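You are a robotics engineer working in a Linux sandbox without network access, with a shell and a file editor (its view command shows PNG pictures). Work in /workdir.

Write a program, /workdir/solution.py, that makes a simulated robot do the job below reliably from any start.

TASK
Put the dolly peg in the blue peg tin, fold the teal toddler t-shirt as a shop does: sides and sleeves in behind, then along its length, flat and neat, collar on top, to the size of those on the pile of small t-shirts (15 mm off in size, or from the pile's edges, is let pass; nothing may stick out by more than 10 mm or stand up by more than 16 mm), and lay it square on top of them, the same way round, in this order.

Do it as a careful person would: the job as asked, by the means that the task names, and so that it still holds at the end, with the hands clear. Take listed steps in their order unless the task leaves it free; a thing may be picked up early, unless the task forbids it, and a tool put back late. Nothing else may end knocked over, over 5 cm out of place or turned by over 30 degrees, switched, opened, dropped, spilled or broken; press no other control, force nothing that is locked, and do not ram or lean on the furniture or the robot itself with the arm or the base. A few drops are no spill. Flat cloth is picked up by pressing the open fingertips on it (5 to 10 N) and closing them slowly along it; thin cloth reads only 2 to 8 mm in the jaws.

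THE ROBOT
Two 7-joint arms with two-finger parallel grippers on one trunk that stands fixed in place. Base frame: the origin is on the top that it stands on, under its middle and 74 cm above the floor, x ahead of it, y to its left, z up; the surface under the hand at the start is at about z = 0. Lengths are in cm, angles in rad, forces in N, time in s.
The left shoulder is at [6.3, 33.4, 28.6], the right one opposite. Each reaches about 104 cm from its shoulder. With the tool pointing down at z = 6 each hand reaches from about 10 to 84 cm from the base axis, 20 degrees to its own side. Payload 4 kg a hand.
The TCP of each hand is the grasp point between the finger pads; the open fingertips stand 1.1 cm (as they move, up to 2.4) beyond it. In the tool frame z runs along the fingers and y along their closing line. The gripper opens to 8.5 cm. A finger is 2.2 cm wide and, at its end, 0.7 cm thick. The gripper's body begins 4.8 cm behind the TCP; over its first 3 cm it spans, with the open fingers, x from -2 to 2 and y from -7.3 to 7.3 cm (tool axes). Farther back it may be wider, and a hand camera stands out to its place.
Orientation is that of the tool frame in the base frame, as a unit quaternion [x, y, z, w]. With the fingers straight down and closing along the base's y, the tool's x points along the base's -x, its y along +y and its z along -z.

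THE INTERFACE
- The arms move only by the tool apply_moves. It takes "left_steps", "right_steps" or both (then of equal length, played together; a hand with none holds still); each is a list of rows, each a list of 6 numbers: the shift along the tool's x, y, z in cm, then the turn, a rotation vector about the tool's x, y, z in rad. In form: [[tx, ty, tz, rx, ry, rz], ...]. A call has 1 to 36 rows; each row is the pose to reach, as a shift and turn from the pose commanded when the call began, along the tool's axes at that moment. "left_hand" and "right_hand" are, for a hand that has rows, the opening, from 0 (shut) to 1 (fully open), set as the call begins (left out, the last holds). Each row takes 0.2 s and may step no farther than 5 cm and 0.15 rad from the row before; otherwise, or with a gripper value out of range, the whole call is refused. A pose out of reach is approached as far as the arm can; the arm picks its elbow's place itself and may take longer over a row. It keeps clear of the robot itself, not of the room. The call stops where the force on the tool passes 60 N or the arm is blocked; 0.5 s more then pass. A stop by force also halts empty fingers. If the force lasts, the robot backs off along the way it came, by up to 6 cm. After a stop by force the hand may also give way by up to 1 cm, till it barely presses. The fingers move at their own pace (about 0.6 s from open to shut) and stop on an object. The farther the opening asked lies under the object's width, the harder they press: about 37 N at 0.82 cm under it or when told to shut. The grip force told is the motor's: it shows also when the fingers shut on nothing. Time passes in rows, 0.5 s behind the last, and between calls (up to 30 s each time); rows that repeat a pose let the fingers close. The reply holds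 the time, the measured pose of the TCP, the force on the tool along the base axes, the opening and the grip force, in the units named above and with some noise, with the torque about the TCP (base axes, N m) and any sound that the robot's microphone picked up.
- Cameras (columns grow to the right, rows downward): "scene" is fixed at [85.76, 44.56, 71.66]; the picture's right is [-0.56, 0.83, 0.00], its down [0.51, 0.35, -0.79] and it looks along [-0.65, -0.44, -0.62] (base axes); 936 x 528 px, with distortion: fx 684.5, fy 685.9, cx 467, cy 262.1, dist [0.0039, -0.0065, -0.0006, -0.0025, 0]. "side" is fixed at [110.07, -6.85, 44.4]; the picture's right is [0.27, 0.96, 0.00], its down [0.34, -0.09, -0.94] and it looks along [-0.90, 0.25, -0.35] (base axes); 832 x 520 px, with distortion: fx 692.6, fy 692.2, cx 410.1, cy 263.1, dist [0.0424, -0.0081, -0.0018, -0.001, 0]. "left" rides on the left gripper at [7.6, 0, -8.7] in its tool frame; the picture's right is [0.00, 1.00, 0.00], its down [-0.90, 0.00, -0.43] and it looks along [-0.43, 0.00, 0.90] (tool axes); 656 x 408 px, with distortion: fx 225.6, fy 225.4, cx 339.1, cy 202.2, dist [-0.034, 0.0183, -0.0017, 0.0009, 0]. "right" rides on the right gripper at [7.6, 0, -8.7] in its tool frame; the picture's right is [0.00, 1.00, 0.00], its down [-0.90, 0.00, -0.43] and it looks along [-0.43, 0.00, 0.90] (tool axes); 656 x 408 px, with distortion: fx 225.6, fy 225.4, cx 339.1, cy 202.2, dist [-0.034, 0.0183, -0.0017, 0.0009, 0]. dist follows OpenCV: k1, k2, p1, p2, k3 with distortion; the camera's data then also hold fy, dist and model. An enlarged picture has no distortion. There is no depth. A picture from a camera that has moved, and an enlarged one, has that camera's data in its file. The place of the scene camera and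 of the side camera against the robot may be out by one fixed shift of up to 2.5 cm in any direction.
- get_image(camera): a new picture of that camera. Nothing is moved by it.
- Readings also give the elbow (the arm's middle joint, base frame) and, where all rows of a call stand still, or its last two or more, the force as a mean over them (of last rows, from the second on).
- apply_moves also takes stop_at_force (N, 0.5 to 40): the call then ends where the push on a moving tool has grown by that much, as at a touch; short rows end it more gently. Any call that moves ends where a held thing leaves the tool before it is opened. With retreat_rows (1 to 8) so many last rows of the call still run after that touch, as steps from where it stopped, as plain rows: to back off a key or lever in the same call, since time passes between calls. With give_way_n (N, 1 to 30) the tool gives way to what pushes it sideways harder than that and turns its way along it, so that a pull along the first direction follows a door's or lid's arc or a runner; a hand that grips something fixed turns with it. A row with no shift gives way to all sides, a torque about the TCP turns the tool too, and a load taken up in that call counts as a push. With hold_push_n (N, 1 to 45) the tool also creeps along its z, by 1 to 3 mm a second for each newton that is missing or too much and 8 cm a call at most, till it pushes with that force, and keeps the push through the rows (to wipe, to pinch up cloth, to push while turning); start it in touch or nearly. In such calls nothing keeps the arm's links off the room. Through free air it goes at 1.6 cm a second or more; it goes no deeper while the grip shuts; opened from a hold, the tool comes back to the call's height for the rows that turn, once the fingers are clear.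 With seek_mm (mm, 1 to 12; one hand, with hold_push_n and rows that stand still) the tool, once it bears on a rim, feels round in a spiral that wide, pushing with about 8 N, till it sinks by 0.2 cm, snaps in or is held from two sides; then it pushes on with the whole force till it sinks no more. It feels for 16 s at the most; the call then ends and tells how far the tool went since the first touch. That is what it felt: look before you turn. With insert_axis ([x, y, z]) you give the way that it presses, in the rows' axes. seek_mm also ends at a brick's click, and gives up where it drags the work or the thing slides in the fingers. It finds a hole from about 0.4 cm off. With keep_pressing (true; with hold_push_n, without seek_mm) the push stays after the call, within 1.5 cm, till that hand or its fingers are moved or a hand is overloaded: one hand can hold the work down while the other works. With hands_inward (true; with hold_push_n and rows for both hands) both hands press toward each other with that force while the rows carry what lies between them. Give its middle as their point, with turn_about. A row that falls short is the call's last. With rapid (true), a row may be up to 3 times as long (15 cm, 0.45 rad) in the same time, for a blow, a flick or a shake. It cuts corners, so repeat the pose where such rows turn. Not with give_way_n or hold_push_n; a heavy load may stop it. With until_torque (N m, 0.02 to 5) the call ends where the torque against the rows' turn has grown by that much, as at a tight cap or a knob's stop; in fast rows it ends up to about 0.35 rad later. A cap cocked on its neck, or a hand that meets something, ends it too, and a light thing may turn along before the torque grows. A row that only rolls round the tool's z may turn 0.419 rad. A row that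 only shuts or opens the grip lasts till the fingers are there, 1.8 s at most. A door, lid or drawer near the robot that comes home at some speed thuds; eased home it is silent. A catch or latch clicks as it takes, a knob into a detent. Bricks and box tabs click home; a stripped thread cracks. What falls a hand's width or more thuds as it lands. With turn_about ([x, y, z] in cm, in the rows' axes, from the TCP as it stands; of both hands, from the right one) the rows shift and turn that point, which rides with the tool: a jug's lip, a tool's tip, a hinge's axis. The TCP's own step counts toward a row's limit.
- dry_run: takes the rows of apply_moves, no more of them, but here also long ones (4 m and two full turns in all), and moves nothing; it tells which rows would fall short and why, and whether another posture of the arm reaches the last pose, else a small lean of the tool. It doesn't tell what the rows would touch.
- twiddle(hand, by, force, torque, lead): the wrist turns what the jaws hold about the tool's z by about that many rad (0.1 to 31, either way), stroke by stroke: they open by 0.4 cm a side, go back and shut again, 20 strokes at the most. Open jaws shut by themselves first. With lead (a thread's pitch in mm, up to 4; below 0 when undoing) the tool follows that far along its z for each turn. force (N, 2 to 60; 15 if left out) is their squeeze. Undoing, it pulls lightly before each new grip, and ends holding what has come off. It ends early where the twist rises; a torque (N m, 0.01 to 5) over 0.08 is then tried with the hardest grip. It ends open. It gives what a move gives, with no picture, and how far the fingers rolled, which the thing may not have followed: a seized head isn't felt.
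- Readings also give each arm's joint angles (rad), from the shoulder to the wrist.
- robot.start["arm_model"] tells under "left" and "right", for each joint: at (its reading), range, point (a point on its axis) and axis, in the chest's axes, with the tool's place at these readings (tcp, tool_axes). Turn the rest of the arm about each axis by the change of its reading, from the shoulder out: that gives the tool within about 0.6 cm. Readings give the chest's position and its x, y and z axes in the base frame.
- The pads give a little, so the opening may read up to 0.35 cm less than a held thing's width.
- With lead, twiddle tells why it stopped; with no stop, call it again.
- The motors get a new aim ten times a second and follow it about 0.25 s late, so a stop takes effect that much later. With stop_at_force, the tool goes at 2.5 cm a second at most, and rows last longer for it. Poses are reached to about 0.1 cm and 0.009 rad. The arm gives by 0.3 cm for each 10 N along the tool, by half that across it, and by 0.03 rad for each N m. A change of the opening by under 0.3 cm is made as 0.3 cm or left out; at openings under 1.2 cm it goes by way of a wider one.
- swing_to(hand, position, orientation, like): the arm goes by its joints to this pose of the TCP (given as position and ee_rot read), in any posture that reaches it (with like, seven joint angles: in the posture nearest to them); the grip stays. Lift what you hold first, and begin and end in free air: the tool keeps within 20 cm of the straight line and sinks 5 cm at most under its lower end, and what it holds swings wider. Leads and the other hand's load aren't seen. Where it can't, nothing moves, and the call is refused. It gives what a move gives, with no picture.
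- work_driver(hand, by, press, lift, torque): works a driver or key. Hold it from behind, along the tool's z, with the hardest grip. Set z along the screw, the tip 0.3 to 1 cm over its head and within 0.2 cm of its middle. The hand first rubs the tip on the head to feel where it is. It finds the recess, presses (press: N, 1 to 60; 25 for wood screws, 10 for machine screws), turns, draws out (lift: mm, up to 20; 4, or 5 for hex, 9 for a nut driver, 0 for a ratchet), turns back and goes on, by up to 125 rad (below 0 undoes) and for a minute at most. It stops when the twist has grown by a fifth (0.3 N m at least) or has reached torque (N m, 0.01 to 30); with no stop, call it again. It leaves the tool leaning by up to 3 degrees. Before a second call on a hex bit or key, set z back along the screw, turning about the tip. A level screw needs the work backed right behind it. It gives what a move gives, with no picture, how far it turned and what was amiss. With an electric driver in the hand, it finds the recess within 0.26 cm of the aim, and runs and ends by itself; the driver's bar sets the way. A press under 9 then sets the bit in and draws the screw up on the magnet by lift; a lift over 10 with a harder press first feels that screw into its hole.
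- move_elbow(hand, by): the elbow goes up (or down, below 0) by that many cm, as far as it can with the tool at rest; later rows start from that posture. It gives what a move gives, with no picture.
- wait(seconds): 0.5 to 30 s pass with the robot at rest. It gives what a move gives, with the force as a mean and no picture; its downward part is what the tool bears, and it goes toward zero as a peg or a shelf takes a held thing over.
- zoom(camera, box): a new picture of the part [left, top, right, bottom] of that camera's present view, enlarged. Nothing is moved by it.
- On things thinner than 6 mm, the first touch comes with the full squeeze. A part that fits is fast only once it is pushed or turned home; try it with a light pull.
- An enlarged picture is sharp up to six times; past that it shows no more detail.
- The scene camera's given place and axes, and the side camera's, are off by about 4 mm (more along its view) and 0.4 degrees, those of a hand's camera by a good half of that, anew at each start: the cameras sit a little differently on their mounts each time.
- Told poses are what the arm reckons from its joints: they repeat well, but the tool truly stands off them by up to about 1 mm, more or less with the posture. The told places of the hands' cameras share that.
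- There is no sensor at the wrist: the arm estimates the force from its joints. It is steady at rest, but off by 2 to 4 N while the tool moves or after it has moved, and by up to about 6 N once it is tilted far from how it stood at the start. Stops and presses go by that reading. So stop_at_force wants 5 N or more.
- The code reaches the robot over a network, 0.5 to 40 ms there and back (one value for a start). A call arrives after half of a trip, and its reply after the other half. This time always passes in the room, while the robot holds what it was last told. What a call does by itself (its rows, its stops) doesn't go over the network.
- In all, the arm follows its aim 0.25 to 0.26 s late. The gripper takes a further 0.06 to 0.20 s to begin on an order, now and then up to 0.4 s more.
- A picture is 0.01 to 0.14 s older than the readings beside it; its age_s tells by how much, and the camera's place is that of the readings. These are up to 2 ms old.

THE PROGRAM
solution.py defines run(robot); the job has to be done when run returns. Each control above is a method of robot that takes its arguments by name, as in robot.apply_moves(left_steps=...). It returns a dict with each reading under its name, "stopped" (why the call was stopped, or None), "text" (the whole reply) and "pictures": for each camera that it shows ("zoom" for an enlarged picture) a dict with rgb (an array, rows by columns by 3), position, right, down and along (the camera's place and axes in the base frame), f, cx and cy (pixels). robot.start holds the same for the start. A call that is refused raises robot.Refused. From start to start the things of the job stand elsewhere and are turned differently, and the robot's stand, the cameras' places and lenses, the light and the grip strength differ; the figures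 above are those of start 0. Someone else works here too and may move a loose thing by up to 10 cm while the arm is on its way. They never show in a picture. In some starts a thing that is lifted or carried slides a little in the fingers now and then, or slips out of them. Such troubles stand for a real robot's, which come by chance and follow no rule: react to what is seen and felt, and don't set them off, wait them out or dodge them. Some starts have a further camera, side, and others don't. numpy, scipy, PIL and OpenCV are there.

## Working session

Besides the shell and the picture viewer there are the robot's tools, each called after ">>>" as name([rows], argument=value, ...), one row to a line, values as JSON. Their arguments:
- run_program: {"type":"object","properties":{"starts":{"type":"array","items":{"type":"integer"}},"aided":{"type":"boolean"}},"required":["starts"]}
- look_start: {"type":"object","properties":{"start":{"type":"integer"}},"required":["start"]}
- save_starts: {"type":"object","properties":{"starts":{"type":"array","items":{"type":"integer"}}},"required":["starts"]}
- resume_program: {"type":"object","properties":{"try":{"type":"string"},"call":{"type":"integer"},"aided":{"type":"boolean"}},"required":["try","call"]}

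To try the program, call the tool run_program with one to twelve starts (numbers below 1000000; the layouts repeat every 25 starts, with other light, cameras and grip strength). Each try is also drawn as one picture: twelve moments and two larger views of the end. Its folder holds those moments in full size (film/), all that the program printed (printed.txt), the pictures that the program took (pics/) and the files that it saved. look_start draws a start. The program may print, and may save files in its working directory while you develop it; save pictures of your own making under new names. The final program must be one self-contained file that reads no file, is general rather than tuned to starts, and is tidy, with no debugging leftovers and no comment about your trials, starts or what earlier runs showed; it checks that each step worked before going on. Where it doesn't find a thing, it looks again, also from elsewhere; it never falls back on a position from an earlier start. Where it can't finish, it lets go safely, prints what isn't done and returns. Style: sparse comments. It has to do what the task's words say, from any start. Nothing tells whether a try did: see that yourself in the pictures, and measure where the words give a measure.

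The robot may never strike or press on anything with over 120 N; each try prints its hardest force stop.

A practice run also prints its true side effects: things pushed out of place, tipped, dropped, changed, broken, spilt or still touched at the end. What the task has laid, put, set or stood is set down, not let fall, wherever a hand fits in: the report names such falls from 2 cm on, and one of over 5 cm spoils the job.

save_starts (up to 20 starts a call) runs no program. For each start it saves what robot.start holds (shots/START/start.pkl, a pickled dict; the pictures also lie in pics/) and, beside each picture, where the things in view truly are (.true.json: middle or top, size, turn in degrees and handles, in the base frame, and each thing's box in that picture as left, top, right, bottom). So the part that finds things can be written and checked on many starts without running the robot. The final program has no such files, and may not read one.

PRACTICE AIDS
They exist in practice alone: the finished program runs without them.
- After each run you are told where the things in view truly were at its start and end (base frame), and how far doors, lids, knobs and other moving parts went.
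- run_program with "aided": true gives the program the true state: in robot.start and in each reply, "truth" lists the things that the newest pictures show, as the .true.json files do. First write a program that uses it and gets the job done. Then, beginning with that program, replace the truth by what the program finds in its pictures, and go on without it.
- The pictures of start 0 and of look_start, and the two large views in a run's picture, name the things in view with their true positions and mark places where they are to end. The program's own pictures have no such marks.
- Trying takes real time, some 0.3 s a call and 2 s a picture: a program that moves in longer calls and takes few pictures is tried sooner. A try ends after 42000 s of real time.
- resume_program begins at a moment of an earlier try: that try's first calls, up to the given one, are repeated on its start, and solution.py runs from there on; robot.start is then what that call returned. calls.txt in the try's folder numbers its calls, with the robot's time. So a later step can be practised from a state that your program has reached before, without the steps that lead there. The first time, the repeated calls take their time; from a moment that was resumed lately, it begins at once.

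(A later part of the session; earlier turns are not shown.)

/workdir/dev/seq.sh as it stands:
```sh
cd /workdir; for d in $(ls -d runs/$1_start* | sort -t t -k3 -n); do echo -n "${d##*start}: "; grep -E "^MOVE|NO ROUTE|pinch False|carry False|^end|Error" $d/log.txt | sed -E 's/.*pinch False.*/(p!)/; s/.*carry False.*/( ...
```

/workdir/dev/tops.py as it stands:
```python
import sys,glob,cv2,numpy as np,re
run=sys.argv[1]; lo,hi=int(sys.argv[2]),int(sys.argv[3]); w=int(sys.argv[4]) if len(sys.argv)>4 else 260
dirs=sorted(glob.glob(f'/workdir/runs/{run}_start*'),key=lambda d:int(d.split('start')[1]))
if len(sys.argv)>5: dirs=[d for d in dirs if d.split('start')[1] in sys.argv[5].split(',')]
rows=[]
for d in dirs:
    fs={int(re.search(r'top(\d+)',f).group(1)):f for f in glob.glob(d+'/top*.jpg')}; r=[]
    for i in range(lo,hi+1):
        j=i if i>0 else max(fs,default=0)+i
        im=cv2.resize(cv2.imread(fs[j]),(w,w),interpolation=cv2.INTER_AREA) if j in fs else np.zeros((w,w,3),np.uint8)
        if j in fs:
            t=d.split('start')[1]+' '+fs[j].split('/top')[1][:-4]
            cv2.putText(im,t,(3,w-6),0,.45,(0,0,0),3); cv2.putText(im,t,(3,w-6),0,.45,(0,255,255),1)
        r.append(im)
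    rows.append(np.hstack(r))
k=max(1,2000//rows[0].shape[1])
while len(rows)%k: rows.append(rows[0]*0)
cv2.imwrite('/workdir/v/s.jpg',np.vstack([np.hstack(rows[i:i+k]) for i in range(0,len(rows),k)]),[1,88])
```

>>> run_program(starts=[327,334,337,347,349,352,359,362,374,377,384,387])

```text
start 327: the program ran to its end; ended at 495 s after 233 calls; force stops 0; side effects: none; picture: runs/015_start327/film.png
truly, at the start (base frame, cm): dolly peg middle [44.8, -16.9, 0.8], turned -115.0 degrees; peg tin top [59.0, -24.9, 0.4], turned -72.0 degrees; teal toddler t-shirt middle [37.8, -0.4, 2.3], its own corners (two of the hem, then the upper outer ends) [[28.7, -0.1, 0.2], [34.0, -7.5, 1.5], [41.0, -10.3, 1.1], [36.9, 10.3, 0.1]], the middle of its top edge [47.4, -6.3, 1.5], 24% lying open; folded red t-shirt middle [21.6, -17.6, 3.0], turned -91.0 degrees; folded cream t-shirt middle [22.2, -18.3, 1.0], turned -93.0 degrees; blue peg tin middle [59.0, -24.9, 1.8], turned -72.0 degrees
truly, at the end (base frame, cm): dolly peg middle [59.9, -25.2, 1.2], turned -72.0 degrees; peg tin top [59.0, -24.9, 0.4], turned -72.0 degrees; teal toddler t-shirt middle [42.8, 3.6, 0.7], its own corners (two of the hem, then the upper outer ends) [[62.3, 3.6, 1.9], [42.7, -16.5, 1.8], [28.5, -3.0, 0.1], [49.7, 19.4, 0.1]], the middle of its top edge [30.9, 16.6, 0.2], 81% lying open; blue peg tin middle [59.0, -24.9, 1.8], turned -72.0 degrees
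truly, parts that move: brown carton right top flap turns from 90 (shut) to 0 (open) degrees: -0 at the start, -0 to -0 on the way, -0 at the end; brown carton back top flap turns from 90 (shut) to 0 (open) degrees: 0 at the start, 0 to 0 on the way, 0 at the end; brown carton right wall turns from 90 (shut) to 0 (open) degrees: 2 at the start, 2 to 2 on the way, 2 at the end; brown carton back wall turns from 90 (shut) to 0 (open) degrees: 178 at the start, 178 to 178 on the way, 178 at the end; brown carton right bottom flap turns from 90 (shut) to 0 (open) degrees: -0 at the start, -0 to -0 on the way, -0 at the end; brown carton back bottom flap turns from 90 (shut) to 0 (open) degrees: 0 at the start, 0 to 0 on the way, 0 at the end; brown carton front top flap turns from 90 (shut) to 0 (open) degrees: 0 at the start, 0 to 0 on the way, 0 at the end; brown carton left top flap turns from 90 (shut) to 0 (open) degrees: 0 at the start, 0 to 0 on the way, 0 at the end
Not finished (dev limit): the t-shirt is not neatly folded on the pile.

start 334: the program ran to its end; ended at 496 s after 229 calls; force stops 0; side effects: none; picture: runs/015_start334/film.png
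truly, at the start (base frame, cm): dolly peg middle [37.0, -20.4, 0.8], turned -100.0 degrees; peg tin top [54.0, -18.1, 0.4], turned 110.0 degrees; teal toddler t-shirt middle [21.4, 3.5, 2.3], its own corners (two of the hem, then the upper outer ends) [[12.8, 0.7, 0.2], [20.3, -4.5, 1.5], [27.8, -4.7, 1.1], [17.0, 13.3, 0.1]], the middle of its top edge [32.4, 1.2, 1.5], 24% lying open; blue peg tin middle [54.0, -18.1, 1.8], turned 110.0 degrees; folded red t-shirt middle [18.7, -15.8, 3.0], turned -79.0 degrees; folded cream t-shirt middle [19.4, -16.0, 1.0], turned -82.0 degrees; green tape gun middle [27.9, 44.2, 2.9], turned 5.0 degrees
truly, at the end (base frame, cm): dolly peg middle [54.1, -18.2, 1.2], turned -70.0 degrees; peg tin top [54.0, -18.1, 0.4], turned 110.0 degrees; teal toddler t-shirt middle [38.3, 6.7, 0.6], its own corners (two of the hem, then the upper outer ends) [[58.3, 5.3, 2.7], [38.9, -14.4, 1.8], [20.1, -0.7, 0.4], [43.6, 22.4, 0.1]], the middle of its top edge [26.7, 19.8, 0.2], 84% lying open; blue peg tin middle [54.0, -18.1, 1.8], turned 110.0 degrees
truly, parts that move: brown carton right top flap turns from 90 (shut) to 0 (open) degrees: -0 at the start, -0 to -0 on the way, -0 at the end; brown carton back top flap turns from 90 (shut) to 0 (open) degrees: 0 at the start, 0 to 0 on the way, 0 at the end; brown carton right wall turns from 90 (shut) to 0 (open) degrees: 2 at the start, 2 to 2 on the way, 2 at the end; brown carton back wall turns from 90 (shut) to 0 (open) degrees: 178 at the start, 178 to 178 on the way, 178 at the end; brown carton right bottom flap turns from 90 (shut) to 0 (open) degrees: -0 at the start, -0 to -0 on the way, -0 at the end; brown carton front top flap turns from 90 (shut) to 0 (open)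 degrees: 0 at the start, 0 to 0 on the way, 0 at the end; brown carton back bottom flap turns from 90 (shut) to 0 (open) degrees: 0 at the start, 0 to 0 on the way, 0 at the end
Not finished (dev limit): the t-shirt is not neatly folded on the pile.

start 337: the program ran to its end; ended at 491 s after 235 calls; force stops 0; side effects: none; picture: runs/015_start337/film.png
truly, at the start (base frame, cm): dolly peg middle [47.3, -39.7, 0.8], turned -67.0 degrees; peg tin top [59.9, -29.5, 0.4], turned -115.0 degrees; teal toddler t-shirt middle [38.8, -4.7, 2.3], its own corners (two of the hem, then the upper outer ends) [[30.9, -9.2, 0.2], [39.3, -12.7, 1.5], [46.7, -11.5, 1.1], [32.5, 4.0, 0.1]], the middle of its top edge [50.1, -4.8, 1.5], 24% lying open; folded red t-shirt middle [29.1, -31.1, 3.0], turned -59.0 degrees; folded cream t-shirt middle [29.8, -31.5, 1.0], turned -61.0 degrees; blue peg tin middle [59.9, -29.5, 1.8], turned -115.0 degrees
truly, at the end (base frame, cm): dolly peg middle [59.8, -29.5, 1.2], turned -116.0 degrees; peg tin top [59.9, -29.5, 0.4], turned -115.0 degrees; teal toddler t-shirt middle [39.9, -1.5, 0.5], its own corners (two of the hem, then the upper outer ends) [[62.4, -5.8, 2.8], [43.9, -22.6, 3.2], [21.8, -2.4, 1.5], [45.7, 19.6, 0.7]], the middle of its top edge [27.1, 10.8, 0.2], 91% lying open; brown carton back top flap middle [43.4, 56.5, 1.1], turned to 0.0 degrees (shut 90.0, open 0.0); brown carton right top flap middle [43.0, 53.0, 0.4], turned to -0.0 degrees (shut 90.0, open 0.0); brown carton back wall middle [34.5, 56.5, 1.1], turned to 178.0 degrees (shut 90.0, open 0.0); brown carton right wall middle [34.5, 53.0, 0.4], turned to 2.0 degrees (shut 90.0, open 0.0); green tape gun middle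 [37.9, 34.2, 2.9], turned 5.0 degrees; brown carton right bottom flap middle [26.0, 53.0, 0.4], turned to -0.0 degrees (shut 90.0, open 0.0); brown carton back bottom flap middle [25.6, 56.5, 1.1], turned to 0.0 degrees (shut 90.0, open 0.0); brown carton front top flap middle [43.4, 71.5, 0.2], turned to 0.0 degrees (shut 90.0, open 0.0); brown carton left top flap middle [43.0, 75.0, 0.8], turned to 0.0 degrees (shut 90.0, open 0.0); brown carton left wall middle [34.5, 75.0, 0.8], turned to 2.0 degrees (shut 90.0, open 0.0); brown carton left bottom flap middle [26.0, 75.0, 0.8], turned to 0.0 degrees (shut 90.0, open 0.0)
truly, parts that move: brown carton back top flap turns from 90 (shut) to 0 (open) degrees: 0 at the start, 0 to 0 on the way, 0 at the end; brown carton right top flap turns from 90 (shut) to 0 (open) degrees: -0 at the start, -0 to -0 on the way, -0 at the end; brown carton back wall turns from 90 (shut) to 0 (open) degrees: 178 at the start, 178 to 178 on the way, 178 at the end; brown carton right wall turns from 90 (shut) to 0 (open) degrees: 2 at the start, 2 to 2 on the way, 2 at the end; brown carton right bottom flap turns from 90 (shut) to 0 (open) degrees: -0 at the start, -0 to -0 on the way, -0 at the end; brown carton back bottom flap turns from 90 (shut) to 0 (open) degrees: 0 at the start, 0 to 0 on the way, 0 at the end; brown carton front top flap turns from 90 (shut) to 0 (open) degrees: 0 at the start, 0 to 0 on the way, 0 at the end; brown carton left top flap turns from 90 (shut) to 0 (open) degrees: 0 at the start, 0 to 0 on the way, 0 at the end
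Not finished (dev limit): the t-shirt is not neatly folded on the pile.

start 347: the program ran to its end; ended at 446 s after 227 calls; force stops 0; side effects: none; picture: runs/015_start347/film.png
truly, at the start (base frame, cm): dolly peg middle [45.1, -41.7, 0.8], turned -78.0 degrees; peg tin top [48.9, -27.7, 0.4], turned -93.0 degrees; teal toddler t-shirt middle [34.9, -8.0, 2.3], its own corners (two of the hem, then the upper outer ends) [[26.0, -10.0, 0.2], [33.0, -15.9, 1.5], [40.4, -16.8, 1.1], [31.4, 2.1, 0.1]], the middle of its top edge [45.6, -11.4, 1.5], 24% lying open; folded red t-shirt middle [25.8, -36.1, 3.0], turned -94.0 degrees; folded cream t-shirt middle [26.3, -36.8, 1.0], turned -96.0 degrees; blue peg tin middle [48.9, -27.7, 1.8], turned -93.0 degrees
truly, at the end (base frame, cm): dolly peg middle [49.1, -27.9, 1.2], turned -92.0 degrees; peg tin top [48.9, -27.7, 0.4], turned -93.0 degrees; teal toddler t-shirt middle [40.5, 2.1, 0.7], its own corners (two of the hem, then the upper outer ends) [[58.9, -7.1, 2.9], [52.8, 16.8, 1.5], [29.5, 17.2, 0.3], [34.2, -13.1, 0.1]], the middle of its top edge [23.9, -0.6, 0.2], 78% lying open; folded red t-shirt middle [25.8, -36.1, 3.0], turned -94.0 degrees; blue peg tin middle [48.9, -27.7, 1.8], turned -93.0 degrees; folded cream t-shirt middle [26.3, -36.8, 1.0], turned -96.0 degrees
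truly, parts that move: brown carton back top flap turns from 90 (shut) to 0 (open) degrees: 0 at the start, 0 to 0 on the way, 0 at the end; brown carton right top flap turns from 90 (shut) to 0 (open) degrees: -0 at the start, -0 to -0 on the way, -0 at the end; brown carton back wall turns from 90 (shut) to 0 (open) degrees: 178 at the start, 178 to 178 on the way, 178 at the end; brown carton right wall turns from 90 (shut) to 0 (open) degrees: 2 at the start, 2 to 2 on the way, 2 at the end; brown carton front top flap turns from 90 (shut) to 0 (open) degrees: 0 at the start, 0 to 0 on the way, 0 at the end; brown carton left top flap turns from 90 (shut) to 0 (open) degrees: 0 at the start, 0 to 0 on the way, 0 at the end; brown carton right bottom flap turns from 90 (shut) to 0 (open) degrees: -0 at the start, -0 to -0 on the way, -0 at the end; brown carton back bottom flap turns from 90 (shut) to 0 (open) degrees: 0 at the start, 0 to 0 on the way, 0 at the end
Not finished (dev limit): the t-shirt is not neatly folded on the pile.

start 349: the program ran to its end; ended at 466 s after 232 calls; force stops 0; side effects: none; picture: runs/015_start349/film.png
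truly, at the start (base frame, cm): dolly peg middle [46.0, -41.2, 0.8], turned -105.0 degrees; peg tin top [57.6, -29.2, 0.4], turned -126.0 degrees; teal toddler t-shirt middle [38.6, -4.1, 2.3], its own corners (two of the hem, then the upper outer ends) [[29.5, -3.7, 0.2], [34.8, -11.2, 1.5], [41.8, -14.0, 1.1], [37.8, 6.7, 0.1]], the middle of its top edge [48.1, -10.0, 1.5], 24% lying open; folded red t-shirt middle [28.3, -29.4, 3.0], turned -61.0 degrees; blue peg tin middle [57.6, -29.2, 1.8], turned -126.0 degrees; folded cream t-shirt middle [29.0, -29.6, 1.0], turned -64.0 degrees
truly, at the end (base frame, cm): dolly peg middle [57.6, -29.1, 1.2], turned -126.0 degrees; peg tin top [57.6, -29.2, 0.4], turned -126.0 degrees; teal toddler t-shirt middle [42.3, -0.1, 0.5], its own corners (two of the hem, then the upper outer ends) [[28.9, 18.9, 0.7], [21.2, -8.8, 0.4], [45.3, -24.4, 1.6], [55.2, 18.8, 0.9]], the middle of its top edge [42.6, -0.8, 0.8], 74% lying open; brown carton back top flap middle [43.4, 56.5, 1.1], turned to 0.0 degrees (shut 90.0, open 0.0); brown carton back wall middle [34.5, 56.5, 1.1], turned to 178.0 degrees (shut 90.0, open 0.0); brown carton right wall middle [34.5, 53.0, 0.4], turned to 2.0 degrees (shut 90.0, open 0.0); green tape gun middle [37.9, 34.2, 2.9], turned 5.0 degrees; brown carton right bottom flap middle [26.0, 53.0, 0.4], turned to -0.0 degrees (shut 90.0, open 0.0); brown carton back bottom flap middle [25.6, 56.5, 1.1], turned to 0.0 degrees (shut 90.0, open 0.0); brown carton front top flap middle [43.4, 71.5, 0.2], turned to 0.0 degrees (shut 90.0, open 0.0); brown carton left top flap middle [43.0, 75.0, 0.8], turned to 0.0 degrees (shut 90.0, open 0.0); brown carton left wall middle [34.5, 75.0, 0.8],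 turned to 2.0 degrees (shut 90.0, open 0.0); brown carton left bottom flap middle [26.0, 75.0, 0.8], turned to 0.0 degrees (shut 90.0, open 0.0)
truly, parts that move: brown carton back top flap turns from 90 (shut) to 0 (open) degrees: 0 at the start, 0 to 0 on the way, 0 at the end; brown carton right top flap turns from 90 (shut) to 0 (open) degrees: -0 at the start, -0 to -0 on the way, -0 at the end; brown carton back wall turns from 90 (shut) to 0 (open) degrees: 178 at the start, 178 to 178 on the way, 178 at the end; brown carton right wall turns from 90 (shut) to 0 (open) degrees: 2 at the start, 2 to 2 on the way, 2 at the end; brown carton right bottom flap turns from 90 (shut) to 0 (open) degrees: -0 at the start, -0 to -0 on the way, -0 at the end; brown carton back bottom flap turns from 90 (shut) to 0 (open) degrees: 0 at the start, 0 to 0 on the way, 0 at the end; brown carton front top flap turns from 90 (shut) to 0 (open) degrees: 0 at the start, 0 to 0 on the way, 0 at the end; brown carton left top flap turns from 90 (shut) to 0 (open) degrees: 0 at the start, 0 to 0 on the way, 0 at the end
Not finished (dev limit): the t-shirt is not neatly folded on the pile.

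start 352: the program ran to its end; ended at 451 s after 228 calls; force stops 0; side effects: none; picture: runs/015_start352/film.png
truly, at the start (base frame, cm): dolly peg middle [44.8, -16.9, 0.8], turned -115.0 degrees; peg tin top [59.0, -24.9, 0.4], turned -72.0 degrees; teal toddler t-shirt middle [37.8, -0.4, 2.3], its own corners (two of the hem, then the upper outer ends) [[28.7, -0.1, 0.2], [34.0, -7.5, 1.5], [41.0, -10.3, 1.1], [36.9, 10.3, 0.1]], the middle of its top edge [47.4, -6.3, 1.5], 24% lying open; folded red t-shirt middle [21.6, -17.6, 3.0], turned -91.0 degrees; folded cream t-shirt middle [22.2, -18.3, 1.0], turned -93.0 degrees; blue peg tin middle [59.0, -24.9, 1.8], turned -72.0 degrees
truly, at the end (base frame, cm): dolly peg middle [59.2, -24.8, 1.2], turned -72.0 degrees; peg tin top [59.0, -24.9, 0.4], turned -72.0 degrees; teal toddler t-shirt middle [42.9, 5.4, 0.9], its own corners (two of the hem, then the upper outer ends) [[31.7, 24.2, 1.3], [22.8, -2.6, 0.4], [45.7, -16.9, 0.1], [55.4, 22.1, 0.1]], the middle of its top edge [41.0, 4.7, 0.8], 67% lying open; blue peg tin middle [59.0, -24.9, 1.8], turned -72.0 degrees
truly, parts that move: brown carton right top flap turns from 90 (shut) to 0 (open) degrees: -0 at the start, -0 to -0 on the way, -0 at the end; brown carton back top flap turns from 90 (shut) to 0 (open) degrees: 0 at the start, 0 to 0 on the way, 0 at the end; brown carton right wall turns from 90 (shut) to 0 (open) degrees: 2 at the start, 2 to 2 on the way, 2 at the end; brown carton back wall turns from 90 (shut) to 0 (open) degrees: 178 at the start, 178 to 178 on the way, 178 at the end; brown carton right bottom flap turns from 90 (shut) to 0 (open) degrees: -0 at the start, -0 to -0 on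 the way, -0 at the end; brown carton back bottom flap turns from 90 (shut) to 0 (open) degrees: 0 at the start, 0 to 0 on the way, 0 at the end; brown carton front top flap turns from 90 (shut) to 0 (open) degrees: 0 at the start, 0 to 0 on the way, 0 at the end; brown carton left top flap turns from 90 (shut) to 0 (open) degrees: 0 at the start, 0 to 0 on the way, 0 at the end
Not finished (dev limit): the t-shirt is not neatly folded on the pile.

start 359: the program ran to its end; ended at 469 s after 224 calls; force stops 0; side effects: none; picture: runs/015_start359/film.png
truly, at the start (base frame, cm): dolly peg middle [37.0, -20.4, 0.8], turned -100.0 degrees; peg tin top [54.0, -18.1, 0.4], turned 110.0 degrees; teal toddler t-shirt middle [21.4, 3.5, 2.3], its own corners (two of the hem, then the upper outer ends) [[12.8, 0.7, 0.2], [20.3, -4.5, 1.5], [27.8, -4.7, 1.1], [17.0, 13.3, 0.1]], the middle of its top edge [32.4, 1.2, 1.5], 24% lying open; blue peg tin middle [54.0, -18.1, 1.8], turned 110.0 degrees; folded red t-shirt middle [18.7, -15.8, 3.0], turned -79.0 degrees; folded cream t-shirt middle [19.4, -16.0, 1.0], turned -82.0 degrees
truly, at the end (base frame, cm): dolly peg middle [53.6, -17.9, 1.2], turned -70.0 degrees; peg tin top [54.0, -18.1, 0.4], turned 110.0 degrees; teal toddler t-shirt middle [36.1, 7.6, 0.4], its own corners (two of the hem, then the upper outer ends) [[61.0, 3.8, 0.2], [40.5, -16.3, 1.1], [13.2, -1.1, 0.2], [41.3, 23.4, 0.1]], the middle of its top edge [23.6, 20.1, 0.2], 97% lying open; blue peg tin middle [54.0, -18.1, 1.8], turned 110.0 degrees
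truly, parts that move: brown carton right top flap turns from 90 (shut) to 0 (open) degrees: -0 at the start, -0 to -0 on the way, -0 at the end; brown carton back top flap turns from 90 (shut) to 0 (open) degrees: 0 at the start, 0 to 0 on the way, 0 at the end; brown carton right wall turns from 90 (shut) to 0 (open) degrees: 2 at the start, 2 to 2 on the way, 2 at the end; brown carton back wall turns from 90 (shut) to 0 (open) degrees: 178 at the start, 178 to 178 on the way, 178 at the end; brown carton right bottom flap turns from 90 (shut) to 0 (open) degrees: -0 at the start, -0 to -0 on the way, -0 at the end; brown carton front top flap turns from 90 (shut) to 0 (open) degrees: 0 at the start, 0 to 0 on the way, 0 at the end; brown carton back bottom flap turns from 90 (shut) to 0 (open) degrees: 0 at the start, 0 to 0 on the way, 0 at the end
Not finished (dev limit): the t-shirt is not neatly folded on the pile.

start 362: the program ran to its end; ended at 460 s after 230 calls; force stops 0; side effects: none; picture: runs/015_start362/film.png
truly, at the start (base frame, cm): dolly peg middle [47.3, -39.7, 0.8], turned -67.0 degrees; peg tin top [59.9, -29.5, 0.4], turned -115.0 degrees; teal toddler t-shirt middle [38.8, -4.7, 2.3], its own corners (two of the hem, then the upper outer ends) [[30.9, -9.2, 0.2], [39.3, -12.7, 1.5], [46.7, -11.5, 1.1], [32.5, 4.0, 0.1]], the middle of its top edge [50.1, -4.8, 1.5], 24% lying open; blue peg tin middle [59.9, -29.5, 1.8], turned -115.0 degrees; folded red t-shirt middle [29.1, -31.1, 3.0], turned -59.0 degrees; folded cream t-shirt middle [29.8, -31.5, 1.0], turned -61.0 degrees
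truly, at the end (base frame, cm): dolly peg middle [60.0, -29.6, 1.2], turned -115.0 degrees; peg tin top [59.9, -29.5, 0.4], turned -115.0 degrees; teal toddler t-shirt middle [39.7, -3.1, 0.6], its own corners (two of the hem, then the upper outer ends) [[40.8, -22.4, 2.8], [60.3, -2.8, 1.6], [39.7, 14.7, 1.5], [24.8, -10.2, 0.1]], the middle of its top edge [27.0, 8.2, 0.2], 81% lying open; brown carton back top flap middle [43.4, 56.5, 1.1], turned to 0.0 degrees (shut 90.0, open 0.0); brown carton right top flap middle [43.0, 53.0, 0.4], turned to -0.0 degrees (shut 90.0, open 0.0); brown carton back wall middle [34.5, 56.5, 1.1], turned to 178.0 degrees (shut 90.0, open 0.0); brown carton right wall middle [34.5, 53.0, 0.4], turned to 2.0 degrees (shut 90.0, open 0.0); green tape gun middle [37.9, 34.2, 2.9], turned 5.0 degrees; brown carton right bottom flap middle [26.0, 53.0, 0.4], turned to -0.0 degrees (shut 90.0, open 0.0); brown carton back bottom flap middle [25.6, 56.5, 1.1], turned to 0.0 degrees (shut 90.0, open 0.0); brown carton front top flap middle [43.4, 71.5, 0.2], turned to 0.0 degrees (shut 90.0, open 0.0); brown carton left top flap middle [43.0, 75.0, 0.8], turned to 0.0 degrees (shut 90.0, open 0.0); brown carton left wall middle [34.5, 75.0, 0.8], turned to 2.0 degrees (shut 90.0, open 0.0); brown carton left bottom flap middle [26.0, 75.0, 0.8], turned to 0.0 degrees (shut 90.0, open 0.0)
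truly, parts that move: brown carton back top flap turns from 90 (shut) to 0 (open) degrees: 0 at the start, 0 to 0 on the way, 0 at the end; brown carton right top flap turns from 90 (shut) to 0 (open) degrees: -0 at the start, -0 to -0 on the way, -0 at the end; brown carton back wall turns from 90 (shut) to 0 (open) degrees: 178 at the start, 178 to 178 on the way, 178 at the end; brown carton right wall turns from 90 (shut) to 0 (open) degrees: 2 at the start, 2 to 2 on the way, 2 at the end; brown carton right bottom flap turns from 90 (shut) to 0 (open) degrees: -0 at the start, -0 to -0 on the way, -0 at the end; brown carton back bottom flap turns from 90 (shut) to 0 (open) degrees: 0 at the start, 0 to 0 on the way, 0 at the end; brown carton front top flap turns from 90 (shut) to 0 (open) degrees: 0 at the start, 0 to 0 on the way, 0 at the end; brown carton left top flap turns from 90 (shut) to 0 (open) degrees: 0 at the start, 0 to 0 on the way, 0 at the end
Not finished (dev limit): the t-shirt is not neatly folded on the pile.

start 374: the program ran to its end; ended at 468 s after 234 calls; force stops 0; side effects: none; picture: runs/015_start374/film.png
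truly, at the start (base frame, cm): dolly peg middle [46.0, -41.2, 0.8], turned -105.0 degrees; peg tin top [57.6, -29.2, 0.4], turned -126.0 degrees; teal toddler t-shirt middle [38.6, -4.1, 2.3], its own corners (two of the hem, then the upper outer ends) [[29.5, -3.7, 0.2], [34.8, -11.2, 1.5], [41.8, -14.0, 1.1], [37.8, 6.7, 0.1]], the middle of its top edge [48.1, -10.0, 1.5], 24% lying open; folded red t-shirt middle [28.3, -29.4, 3.0], turned -61.0 degrees; blue peg tin middle [57.6, -29.2, 1.8], turned -126.0 degrees; folded cream t-shirt middle [29.0, -29.6, 1.0], turned -64.0 degrees; green tape gun middle [37.9, 34.2, 2.9], turned 5.0 degrees
truly, at the end (base frame, cm): dolly peg middle [57.1, -28.9, 1.2], turned -126.0 degrees; peg tin top [57.6, -29.2, 0.4], turned -126.0 degrees; teal toddler t-shirt middle [43.1, 0.1, 0.7], its own corners (two of the hem, then the upper outer ends) [[57.7, 19.9, 0.2], [40.0, 4.2, 0.2], [45.5, -23.8, 0.6], [31.5, 16.8, 0.6]], the middle of its top edge [30.4, -6.9, 0.2], 62% lying open; brown carton back top flap middle [43.4, 56.5, 1.1], turned to 0.0 degrees (shut 90.0, open 0.0); brown carton right top flap middle [43.0, 53.0, 0.4], turned to -0.0 degrees (shut 90.0, open 0.0); brown carton back wall middle [34.5, 56.5, 1.1], turned to 178.0 degrees (shut 90.0, open 0.0); brown carton right wall middle [34.5, 53.0, 0.4], turned to 2.0 degrees (shut 90.0, open 0.0); green tape gun middle [37.9, 34.2, 2.9], turned 5.0 degrees; brown carton right bottom flap middle [26.0, 53.0, 0.4], turned to -0.0 degrees (shut 90.0, open 0.0); brown carton back bottom flap middle [25.6, 56.5, 1.1], turned to 0.0 degrees (shut 90.0, open 0.0); brown carton front top flap middle [43.4, 71.5, 0.2], turned to 0.0 degrees (shut 90.0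, open 0.0); brown carton left top flap middle [43.0, 75.0, 0.8], turned to 0.0 degrees (shut 90.0, open 0.0); brown carton left wall middle [34.5, 75.0, 0.8], turned to 2.0 degrees (shut 90.0, open 0.0); brown carton left bottom flap middle [26.0, 75.0, 0.8], turned to 0.0 degrees (shut 90.0, open 0.0)
truly, parts that move: brown carton back top flap turns from 90 (shut) to 0 (open) degrees: 0 at the start, 0 to 0 on the way, 0 at the end; brown carton right top flap turns from 90 (shut) to 0 (open) degrees: -0 at the start, -0 to -0 on the way, -0 at the end; brown carton back wall turns from 90 (shut) to 0 (open) degrees: 178 at the start, 178 to 178 on the way, 178 at the end; brown carton right wall turns from 90 (shut) to 0 (open) degrees: 2 at the start, 2 to 2 on the way, 2 at the end; brown carton right bottom flap turns from 90 (shut) to 0 (open) degrees: -0 at the start, -0 to -0 on the way, -0 at the end; brown carton back bottom flap turns from 90 (shut) to 0 (open) degrees: 0 at the start, 0 to 0 on the way, 0 at the end; brown carton front top flap turns from 90 (shut) to 0 (open) degrees: 0 at the start, 0 to 0 on the way, 0 at the end; brown carton left top flap turns from 90 (shut) to 0 (open) degrees: 0 at the start, 0 to 0 on the way, 0 at the end
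Not finished (dev limit): the t-shirt is not neatly folded on the pile.

start 377: the program ran to its end; ended at 489 s after 244 calls; force stops 0; side effects: none; picture: runs/015_start377/film.png
truly, at the start (base frame, cm): dolly peg middle [44.8, -16.9, 0.8], turned -115.0 degrees; peg tin top [59.0, -24.9, 0.4], turned -72.0 degrees; teal toddler t-shirt middle [37.8, -0.4, 2.3], its own corners (two of the hem, then the upper outer ends) [[28.7, -0.1, 0.2], [34.0, -7.5, 1.5], [41.0, -10.3, 1.1], [36.9, 10.3, 0.1]], the middle of its top edge [47.4, -6.3, 1.5], 24% lying open; blue peg tin middle [59.0, -24.9, 1.8], turned -72.0 degrees; folded red t-shirt middle [21.6, -17.6, 3.0], turned -91.0 degrees; folded cream t-shirt middle [22.2, -18.3, 1.0], turned -93.0 degrees; green tape gun middle [37.9, 44.2, 2.9], turned 5.0 degrees
truly, at the end (base frame, cm): dolly peg middle [59.2, -25.2, 1.2], turned -72.0 degrees; peg tin top [59.0, -24.9, 0.4], turned -72.0 degrees; teal toddler t-shirt middle [37.9, 0.8, 1.3], its own corners (two of the hem, then the upper outer ends) [[32.6, 18.4, 0.2], [36.8, 0.0, 0.4], [46.0, -23.2, 0.4], [33.7, 19.8, 0.9]], the middle of its top edge [46.7, 0.3, 0.2], 42% lying open; green tape gun middle [37.9, 44.2, 2.9], turned 5.0 degrees; brown carton right top flap middle [43.0, 63.0, 0.4], turned to -0.0 degrees (shut 90.0, open 0.0); brown carton back top flap middle [43.4, 66.5, 1.1], turned to 0.0 degrees (shut 90.0, open 0.0); brown carton right wall middle [34.5, 63.0, 0.4], turned to 2.0 degrees (shut 90.0, open 0.0); brown carton back wall middle [34.5, 66.5, 1.1], turned to 178.0 degrees (shut 90.0, open 0.0); brown carton right bottom flap middle [26.0, 63.0, 0.4], turned to -0.0 degrees (shut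 90.0, open 0.0); brown carton back bottom flap middle [25.6, 66.5, 1.1], turned to 0.0 degrees (shut 90.0, open 0.0); brown carton front top flap middle [43.4, 81.5, 0.2], turned to 0.0 degrees (shut 90.0, open 0.0); brown carton left top flap middle [43.0, 85.0, 0.8], turned to 0.0 degrees (shut 90.0, open 0.0)
truly, parts that move: brown carton right top flap turns from 90 (shut) to 0 (open) degrees: -0 at the start, -0 to -0 on the way, -0 at the end; brown carton back top flap turns from 90 (shut) to 0 (open) degrees: 0 at the start, 0 to 0 on the way, 0 at the end; brown carton right wall turns from 90 (shut) to 0 (open) degrees: 2 at the start, 2 to 2 on the way, 2 at the end; brown carton back wall turns from 90 (shut) to 0 (open) degrees: 178 at the start, 178 to 178 on the way, 178 at the end; brown carton right bottom flap turns from 90 (shut) to 0 (open) degrees: -0 at the start, -0 to -0 on the way, -0 at the end; brown carton back bottom flap turns from 90 (shut) to 0 (open) degrees: 0 at the start, 0 to 0 on the way, 0 at the end; brown carton left top flap turns from 90 (shut) to 0 (open) degrees: 0 at the start, 0 to 0 on the way, 0 at the end; brown carton front top flap turns from 90 (shut) to 0 (open) degrees: 0 at the start, 0 to 0 on the way, 0 at the end
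Not finished (dev limit): the t-shirt is not neatly folded on the pile.

start 384: the program ran to its end; ended at 448 s after 223 calls; force stops 0; side effects: none; picture: runs/015_start384/film.png
truly, at the start (base frame, cm): dolly peg middle [37.0, -20.4, 0.8], turned -100.0 degrees; peg tin top [54.0, -18.1, 0.4], turned 110.0 degrees; teal toddler t-shirt middle [21.4, 3.5, 2.3], its own corners (two of the hem, then the upper outer ends) [[12.8, 0.7, 0.2], [20.3, -4.5, 1.5], [27.8, -4.7, 1.1], [17.0, 13.3, 0.1]], the middle of its top edge [32.4, 1.2, 1.5], 24% lying open; blue peg tin middle [54.0, -18.1, 1.8], turned 110.0 degrees; folded red t-shirt middle [18.7, -15.8, 3.0], turned -79.0 degrees; folded cream t-shirt middle [19.4, -16.0, 1.0], turned -82.0 degrees
truly, at the end (base frame, cm): dolly peg middle [53.9, -18.1, 1.2], turned -70.0 degrees; peg tin top [54.0, -18.1, 0.4], turned 110.0 degrees; teal toddler t-shirt middle [39.0, 7.1, 0.7], its own corners (two of the hem, then the upper outer ends) [[30.8, 5.0, 0.2], [44.2, -16.9, 0.5], [18.5, 0.3, 0.5], [54.9, 26.5, 0.6]], the middle of its top edge [32.2, 20.2, 0.2], 68% lying open; blue peg tin middle [54.0, -18.1, 1.8], turned 110.0 degrees
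truly, parts that move: brown carton right top flap turns from 90 (shut) to 0 (open) degrees: -0 at the start, -0 to -0 on the way, -0 at the end; brown carton back top flap turns from 90 (shut) to 0 (open) degrees: 0 at the start, 0 to 0 on the way, 0 at the end; brown carton right wall turns from 90 (shut) to 0 (open) degrees: 2 at the start, 2 to 2 on the way, 2 at the end; brown carton back wall turns from 90 (shut) to 0 (open) degrees: 178 at the start, 178 to 178 on the way, 178 at the end; brown carton right bottom flap turns from 90 (shut) to 0 (open) degrees: -0 at the start, -0 to -0 on the way, -0 at the end; brown carton back bottom flap turns from 90 (shut) to 0 (open) degrees: 0 at the start, 0 to 0 on the way, 0 at the end; brown carton front top flap turns from 90 (shut) to 0 (open) degrees: 0 at the start, 0 to 0 on the way, 0 at the end
Not finished (dev limit): the t-shirt is not neatly folded on the pile.

start 387: the program ran to its end; ended at 499 s after 249 calls; force stops 0; side effects: none; picture: runs/015_start387/film.png
truly, at the start (base frame, cm): dolly peg middle [47.3, -39.7, 0.8], turned -67.0 degrees; peg tin top [59.9, -29.5, 0.4], turned -115.0 degrees; teal toddler t-shirt middle [38.8, -4.7, 2.3], its own corners (two of the hem, then the upper outer ends) [[30.9, -9.2, 0.2], [39.3, -12.7, 1.5], [46.7, -11.5, 1.1], [32.5, 4.0, 0.1]], the middle of its top edge [50.1, -4.8, 1.5], 24% lying open; folded red t-shirt middle [29.1, -31.1, 3.0], turned -59.0 degrees; folded cream t-shirt middle [29.8, -31.5, 1.0], turned -61.0 degrees; blue peg tin middle [59.9, -29.5, 1.8], turned -115.0 degrees
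truly, at the end (base frame, cm): dolly peg middle [59.7, -29.5, 1.2], turned -115.0 degrees; peg tin top [59.9, -29.5, 0.4], turned -115.0 degrees; teal toddler t-shirt middle [35.8, 7.1, 1.4], its own corners (two of the hem, then the upper outer ends) [[35.7, 20.7, 3.2], [28.1, 13.5, 0.6], [40.4, 8.9, 1.3], [35.1, 5.9, 1.7]], the middle of its top edge [29.9, 12.7, 0.2], 29% lying open; brown carton back top flap middle [43.4, 56.5, 1.1], turned to 0.0 degrees (shut 90.0, open 0.0); brown carton right top flap middle [43.0, 53.0, 0.4], turned to -0.0 degrees (shut 90.0, open 0.0); brown carton back wall middle [34.5, 56.5, 1.1], turned to 178.0 degrees (shut 90.0, open 0.0); brown carton right wall middle [34.5, 53.0, 0.4], turned to 2.0 degrees (shut 90.0, open 0.0); green tape gun middle [37.9, 34.2, 2.9], turned 5.0 degrees; brown carton right bottom flap middle [26.0, 53.0, 0.4], turned to -0.0 degrees (shut 90.0, open 0.0); brown carton back bottom flap middle [25.6, 56.5, 1.1], turned to 0.0 degrees (shut 90.0, open 0.0); brown carton front top flap middle [43.4, 71.5, 0.2], turned to 0.0 degrees (shut 90.0, open 0.0); folded red t-shirt middle [29.1, -31.1, 3.0], turned -59.0 degrees; brown carton left top flap middle [43.0, 75.0, 0.8], turned to 0.0 degrees (shut 90.0, open 0.0); folded cream t-shirt middle [29.8, -31.5, 1.0], turned -61.0 degrees; brown carton left wall middle [34.5, 75.0, 0.8], turned to 2.0 degrees (shut 90.0, open 0.0); brown carton left bottom flap middle [26.0, 75.0, 0.8], turned to 0.0 degrees (shut 90.0, open 0.0)
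truly, parts that move: brown carton back top flap turns from 90 (shut) to 0 (open) degrees: 0 at the start, 0 to 0 on the way, 0 at the end; brown carton right top flap turns from 90 (shut) to 0 (open) degrees: -0 at the start, -0 to -0 on the way, -0 at the end; brown carton back wall turns from 90 (shut) to 0 (open) degrees: 178 at the start, 178 to 178 on the way, 178 at the end; brown carton right wall turns from 90 (shut) to 0 (open) degrees: 2 at the start, 2 to 2 on the way, 2 at the end; brown carton right bottom flap turns from 90 (shut) to 0 (open) degrees: -0 at the start, -0 to -0 on the way, -0 at the end; brown carton back bottom flap turns from 90 (shut) to 0 (open) degrees: 0 at the start, 0 to 0 on the way, 0 at the end; brown carton front top flap turns from 90 (shut) to 0 (open) degrees: 0 at the start, 0 to 0 on the way, 0 at the end; brown carton left top flap turns from 90 (shut) to 0 (open) degrees: 0 at the start, 0 to 0 on the way, 0 at the end
Not finished (dev limit): the t-shirt is not neatly folded on the pile.
```

```bash
cd /workdir; sh dev/seq.sh 015; python3 dev/tops.py 015 2 13 165
```

```text
327: kite hung cuffs open cuffs open NR kite NR kite hung cuffs open cuffs NR kite hung open end 2946 Not finished (dev limit): the t-shirt is not neatly folded o
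334: kite hung cuffs open open kite hung cuffs open NR kite hung cuffs open end 3077 Not finished (dev limit): the t-shirt is not neatly folded o
337: kite hung cuffs open side strip packet NR open side strip NR side kite hung open end 3091 Not finished (dev limit): the t-shirt is not neatly folded o
347: kite hung cuffs open cuffs open kite hung open open cuffs open end 3013 Not finished (dev limit): the t-shirt is not neatly folded o
349: kite hung cuffs open open cuffs open open cuffs open open cuffs end 2968 Not finished (dev limit): the t-shirt is not neatly folded o
352: kite hung cuffs open kite hung kite hung cuffs open kite hung end 2875 Not finished (dev limit): the t-shirt is not neatly folded o
359: kite hung cuffs open (p!) open kite hung open cuffs open cuffs open end 2748 Not finished (dev limit): the t-shirt is not neatly folded o
362: kite hung cuffs open open side kite hung open open cuffs open end 2940 Not finished (dev limit): the t-shirt is not neatly folded o
374: kite hung cuffs open kite hung open open cuffs open kite hung end 2861 Not finished (dev limit): the t-shirt is not neatly folded o
377: kite hung cuffs open open side strip packet stacked kite hung kite end 3175 Not finished (dev limit): the t-shirt is not neatly folded o
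384: kite hung cuffs open cuffs open kite hung cuffs (p!) cuffs kite hung end 2797 Not finished (dev limit): the t-shirt is not neatly folded o
387: kite hung cuffs kite kite hung open (c!) cuffs open side strip packet end 2907 Not finished (dev limit): the t-shirt is not neatly folded o
```

View /workdir/v/s.jpg

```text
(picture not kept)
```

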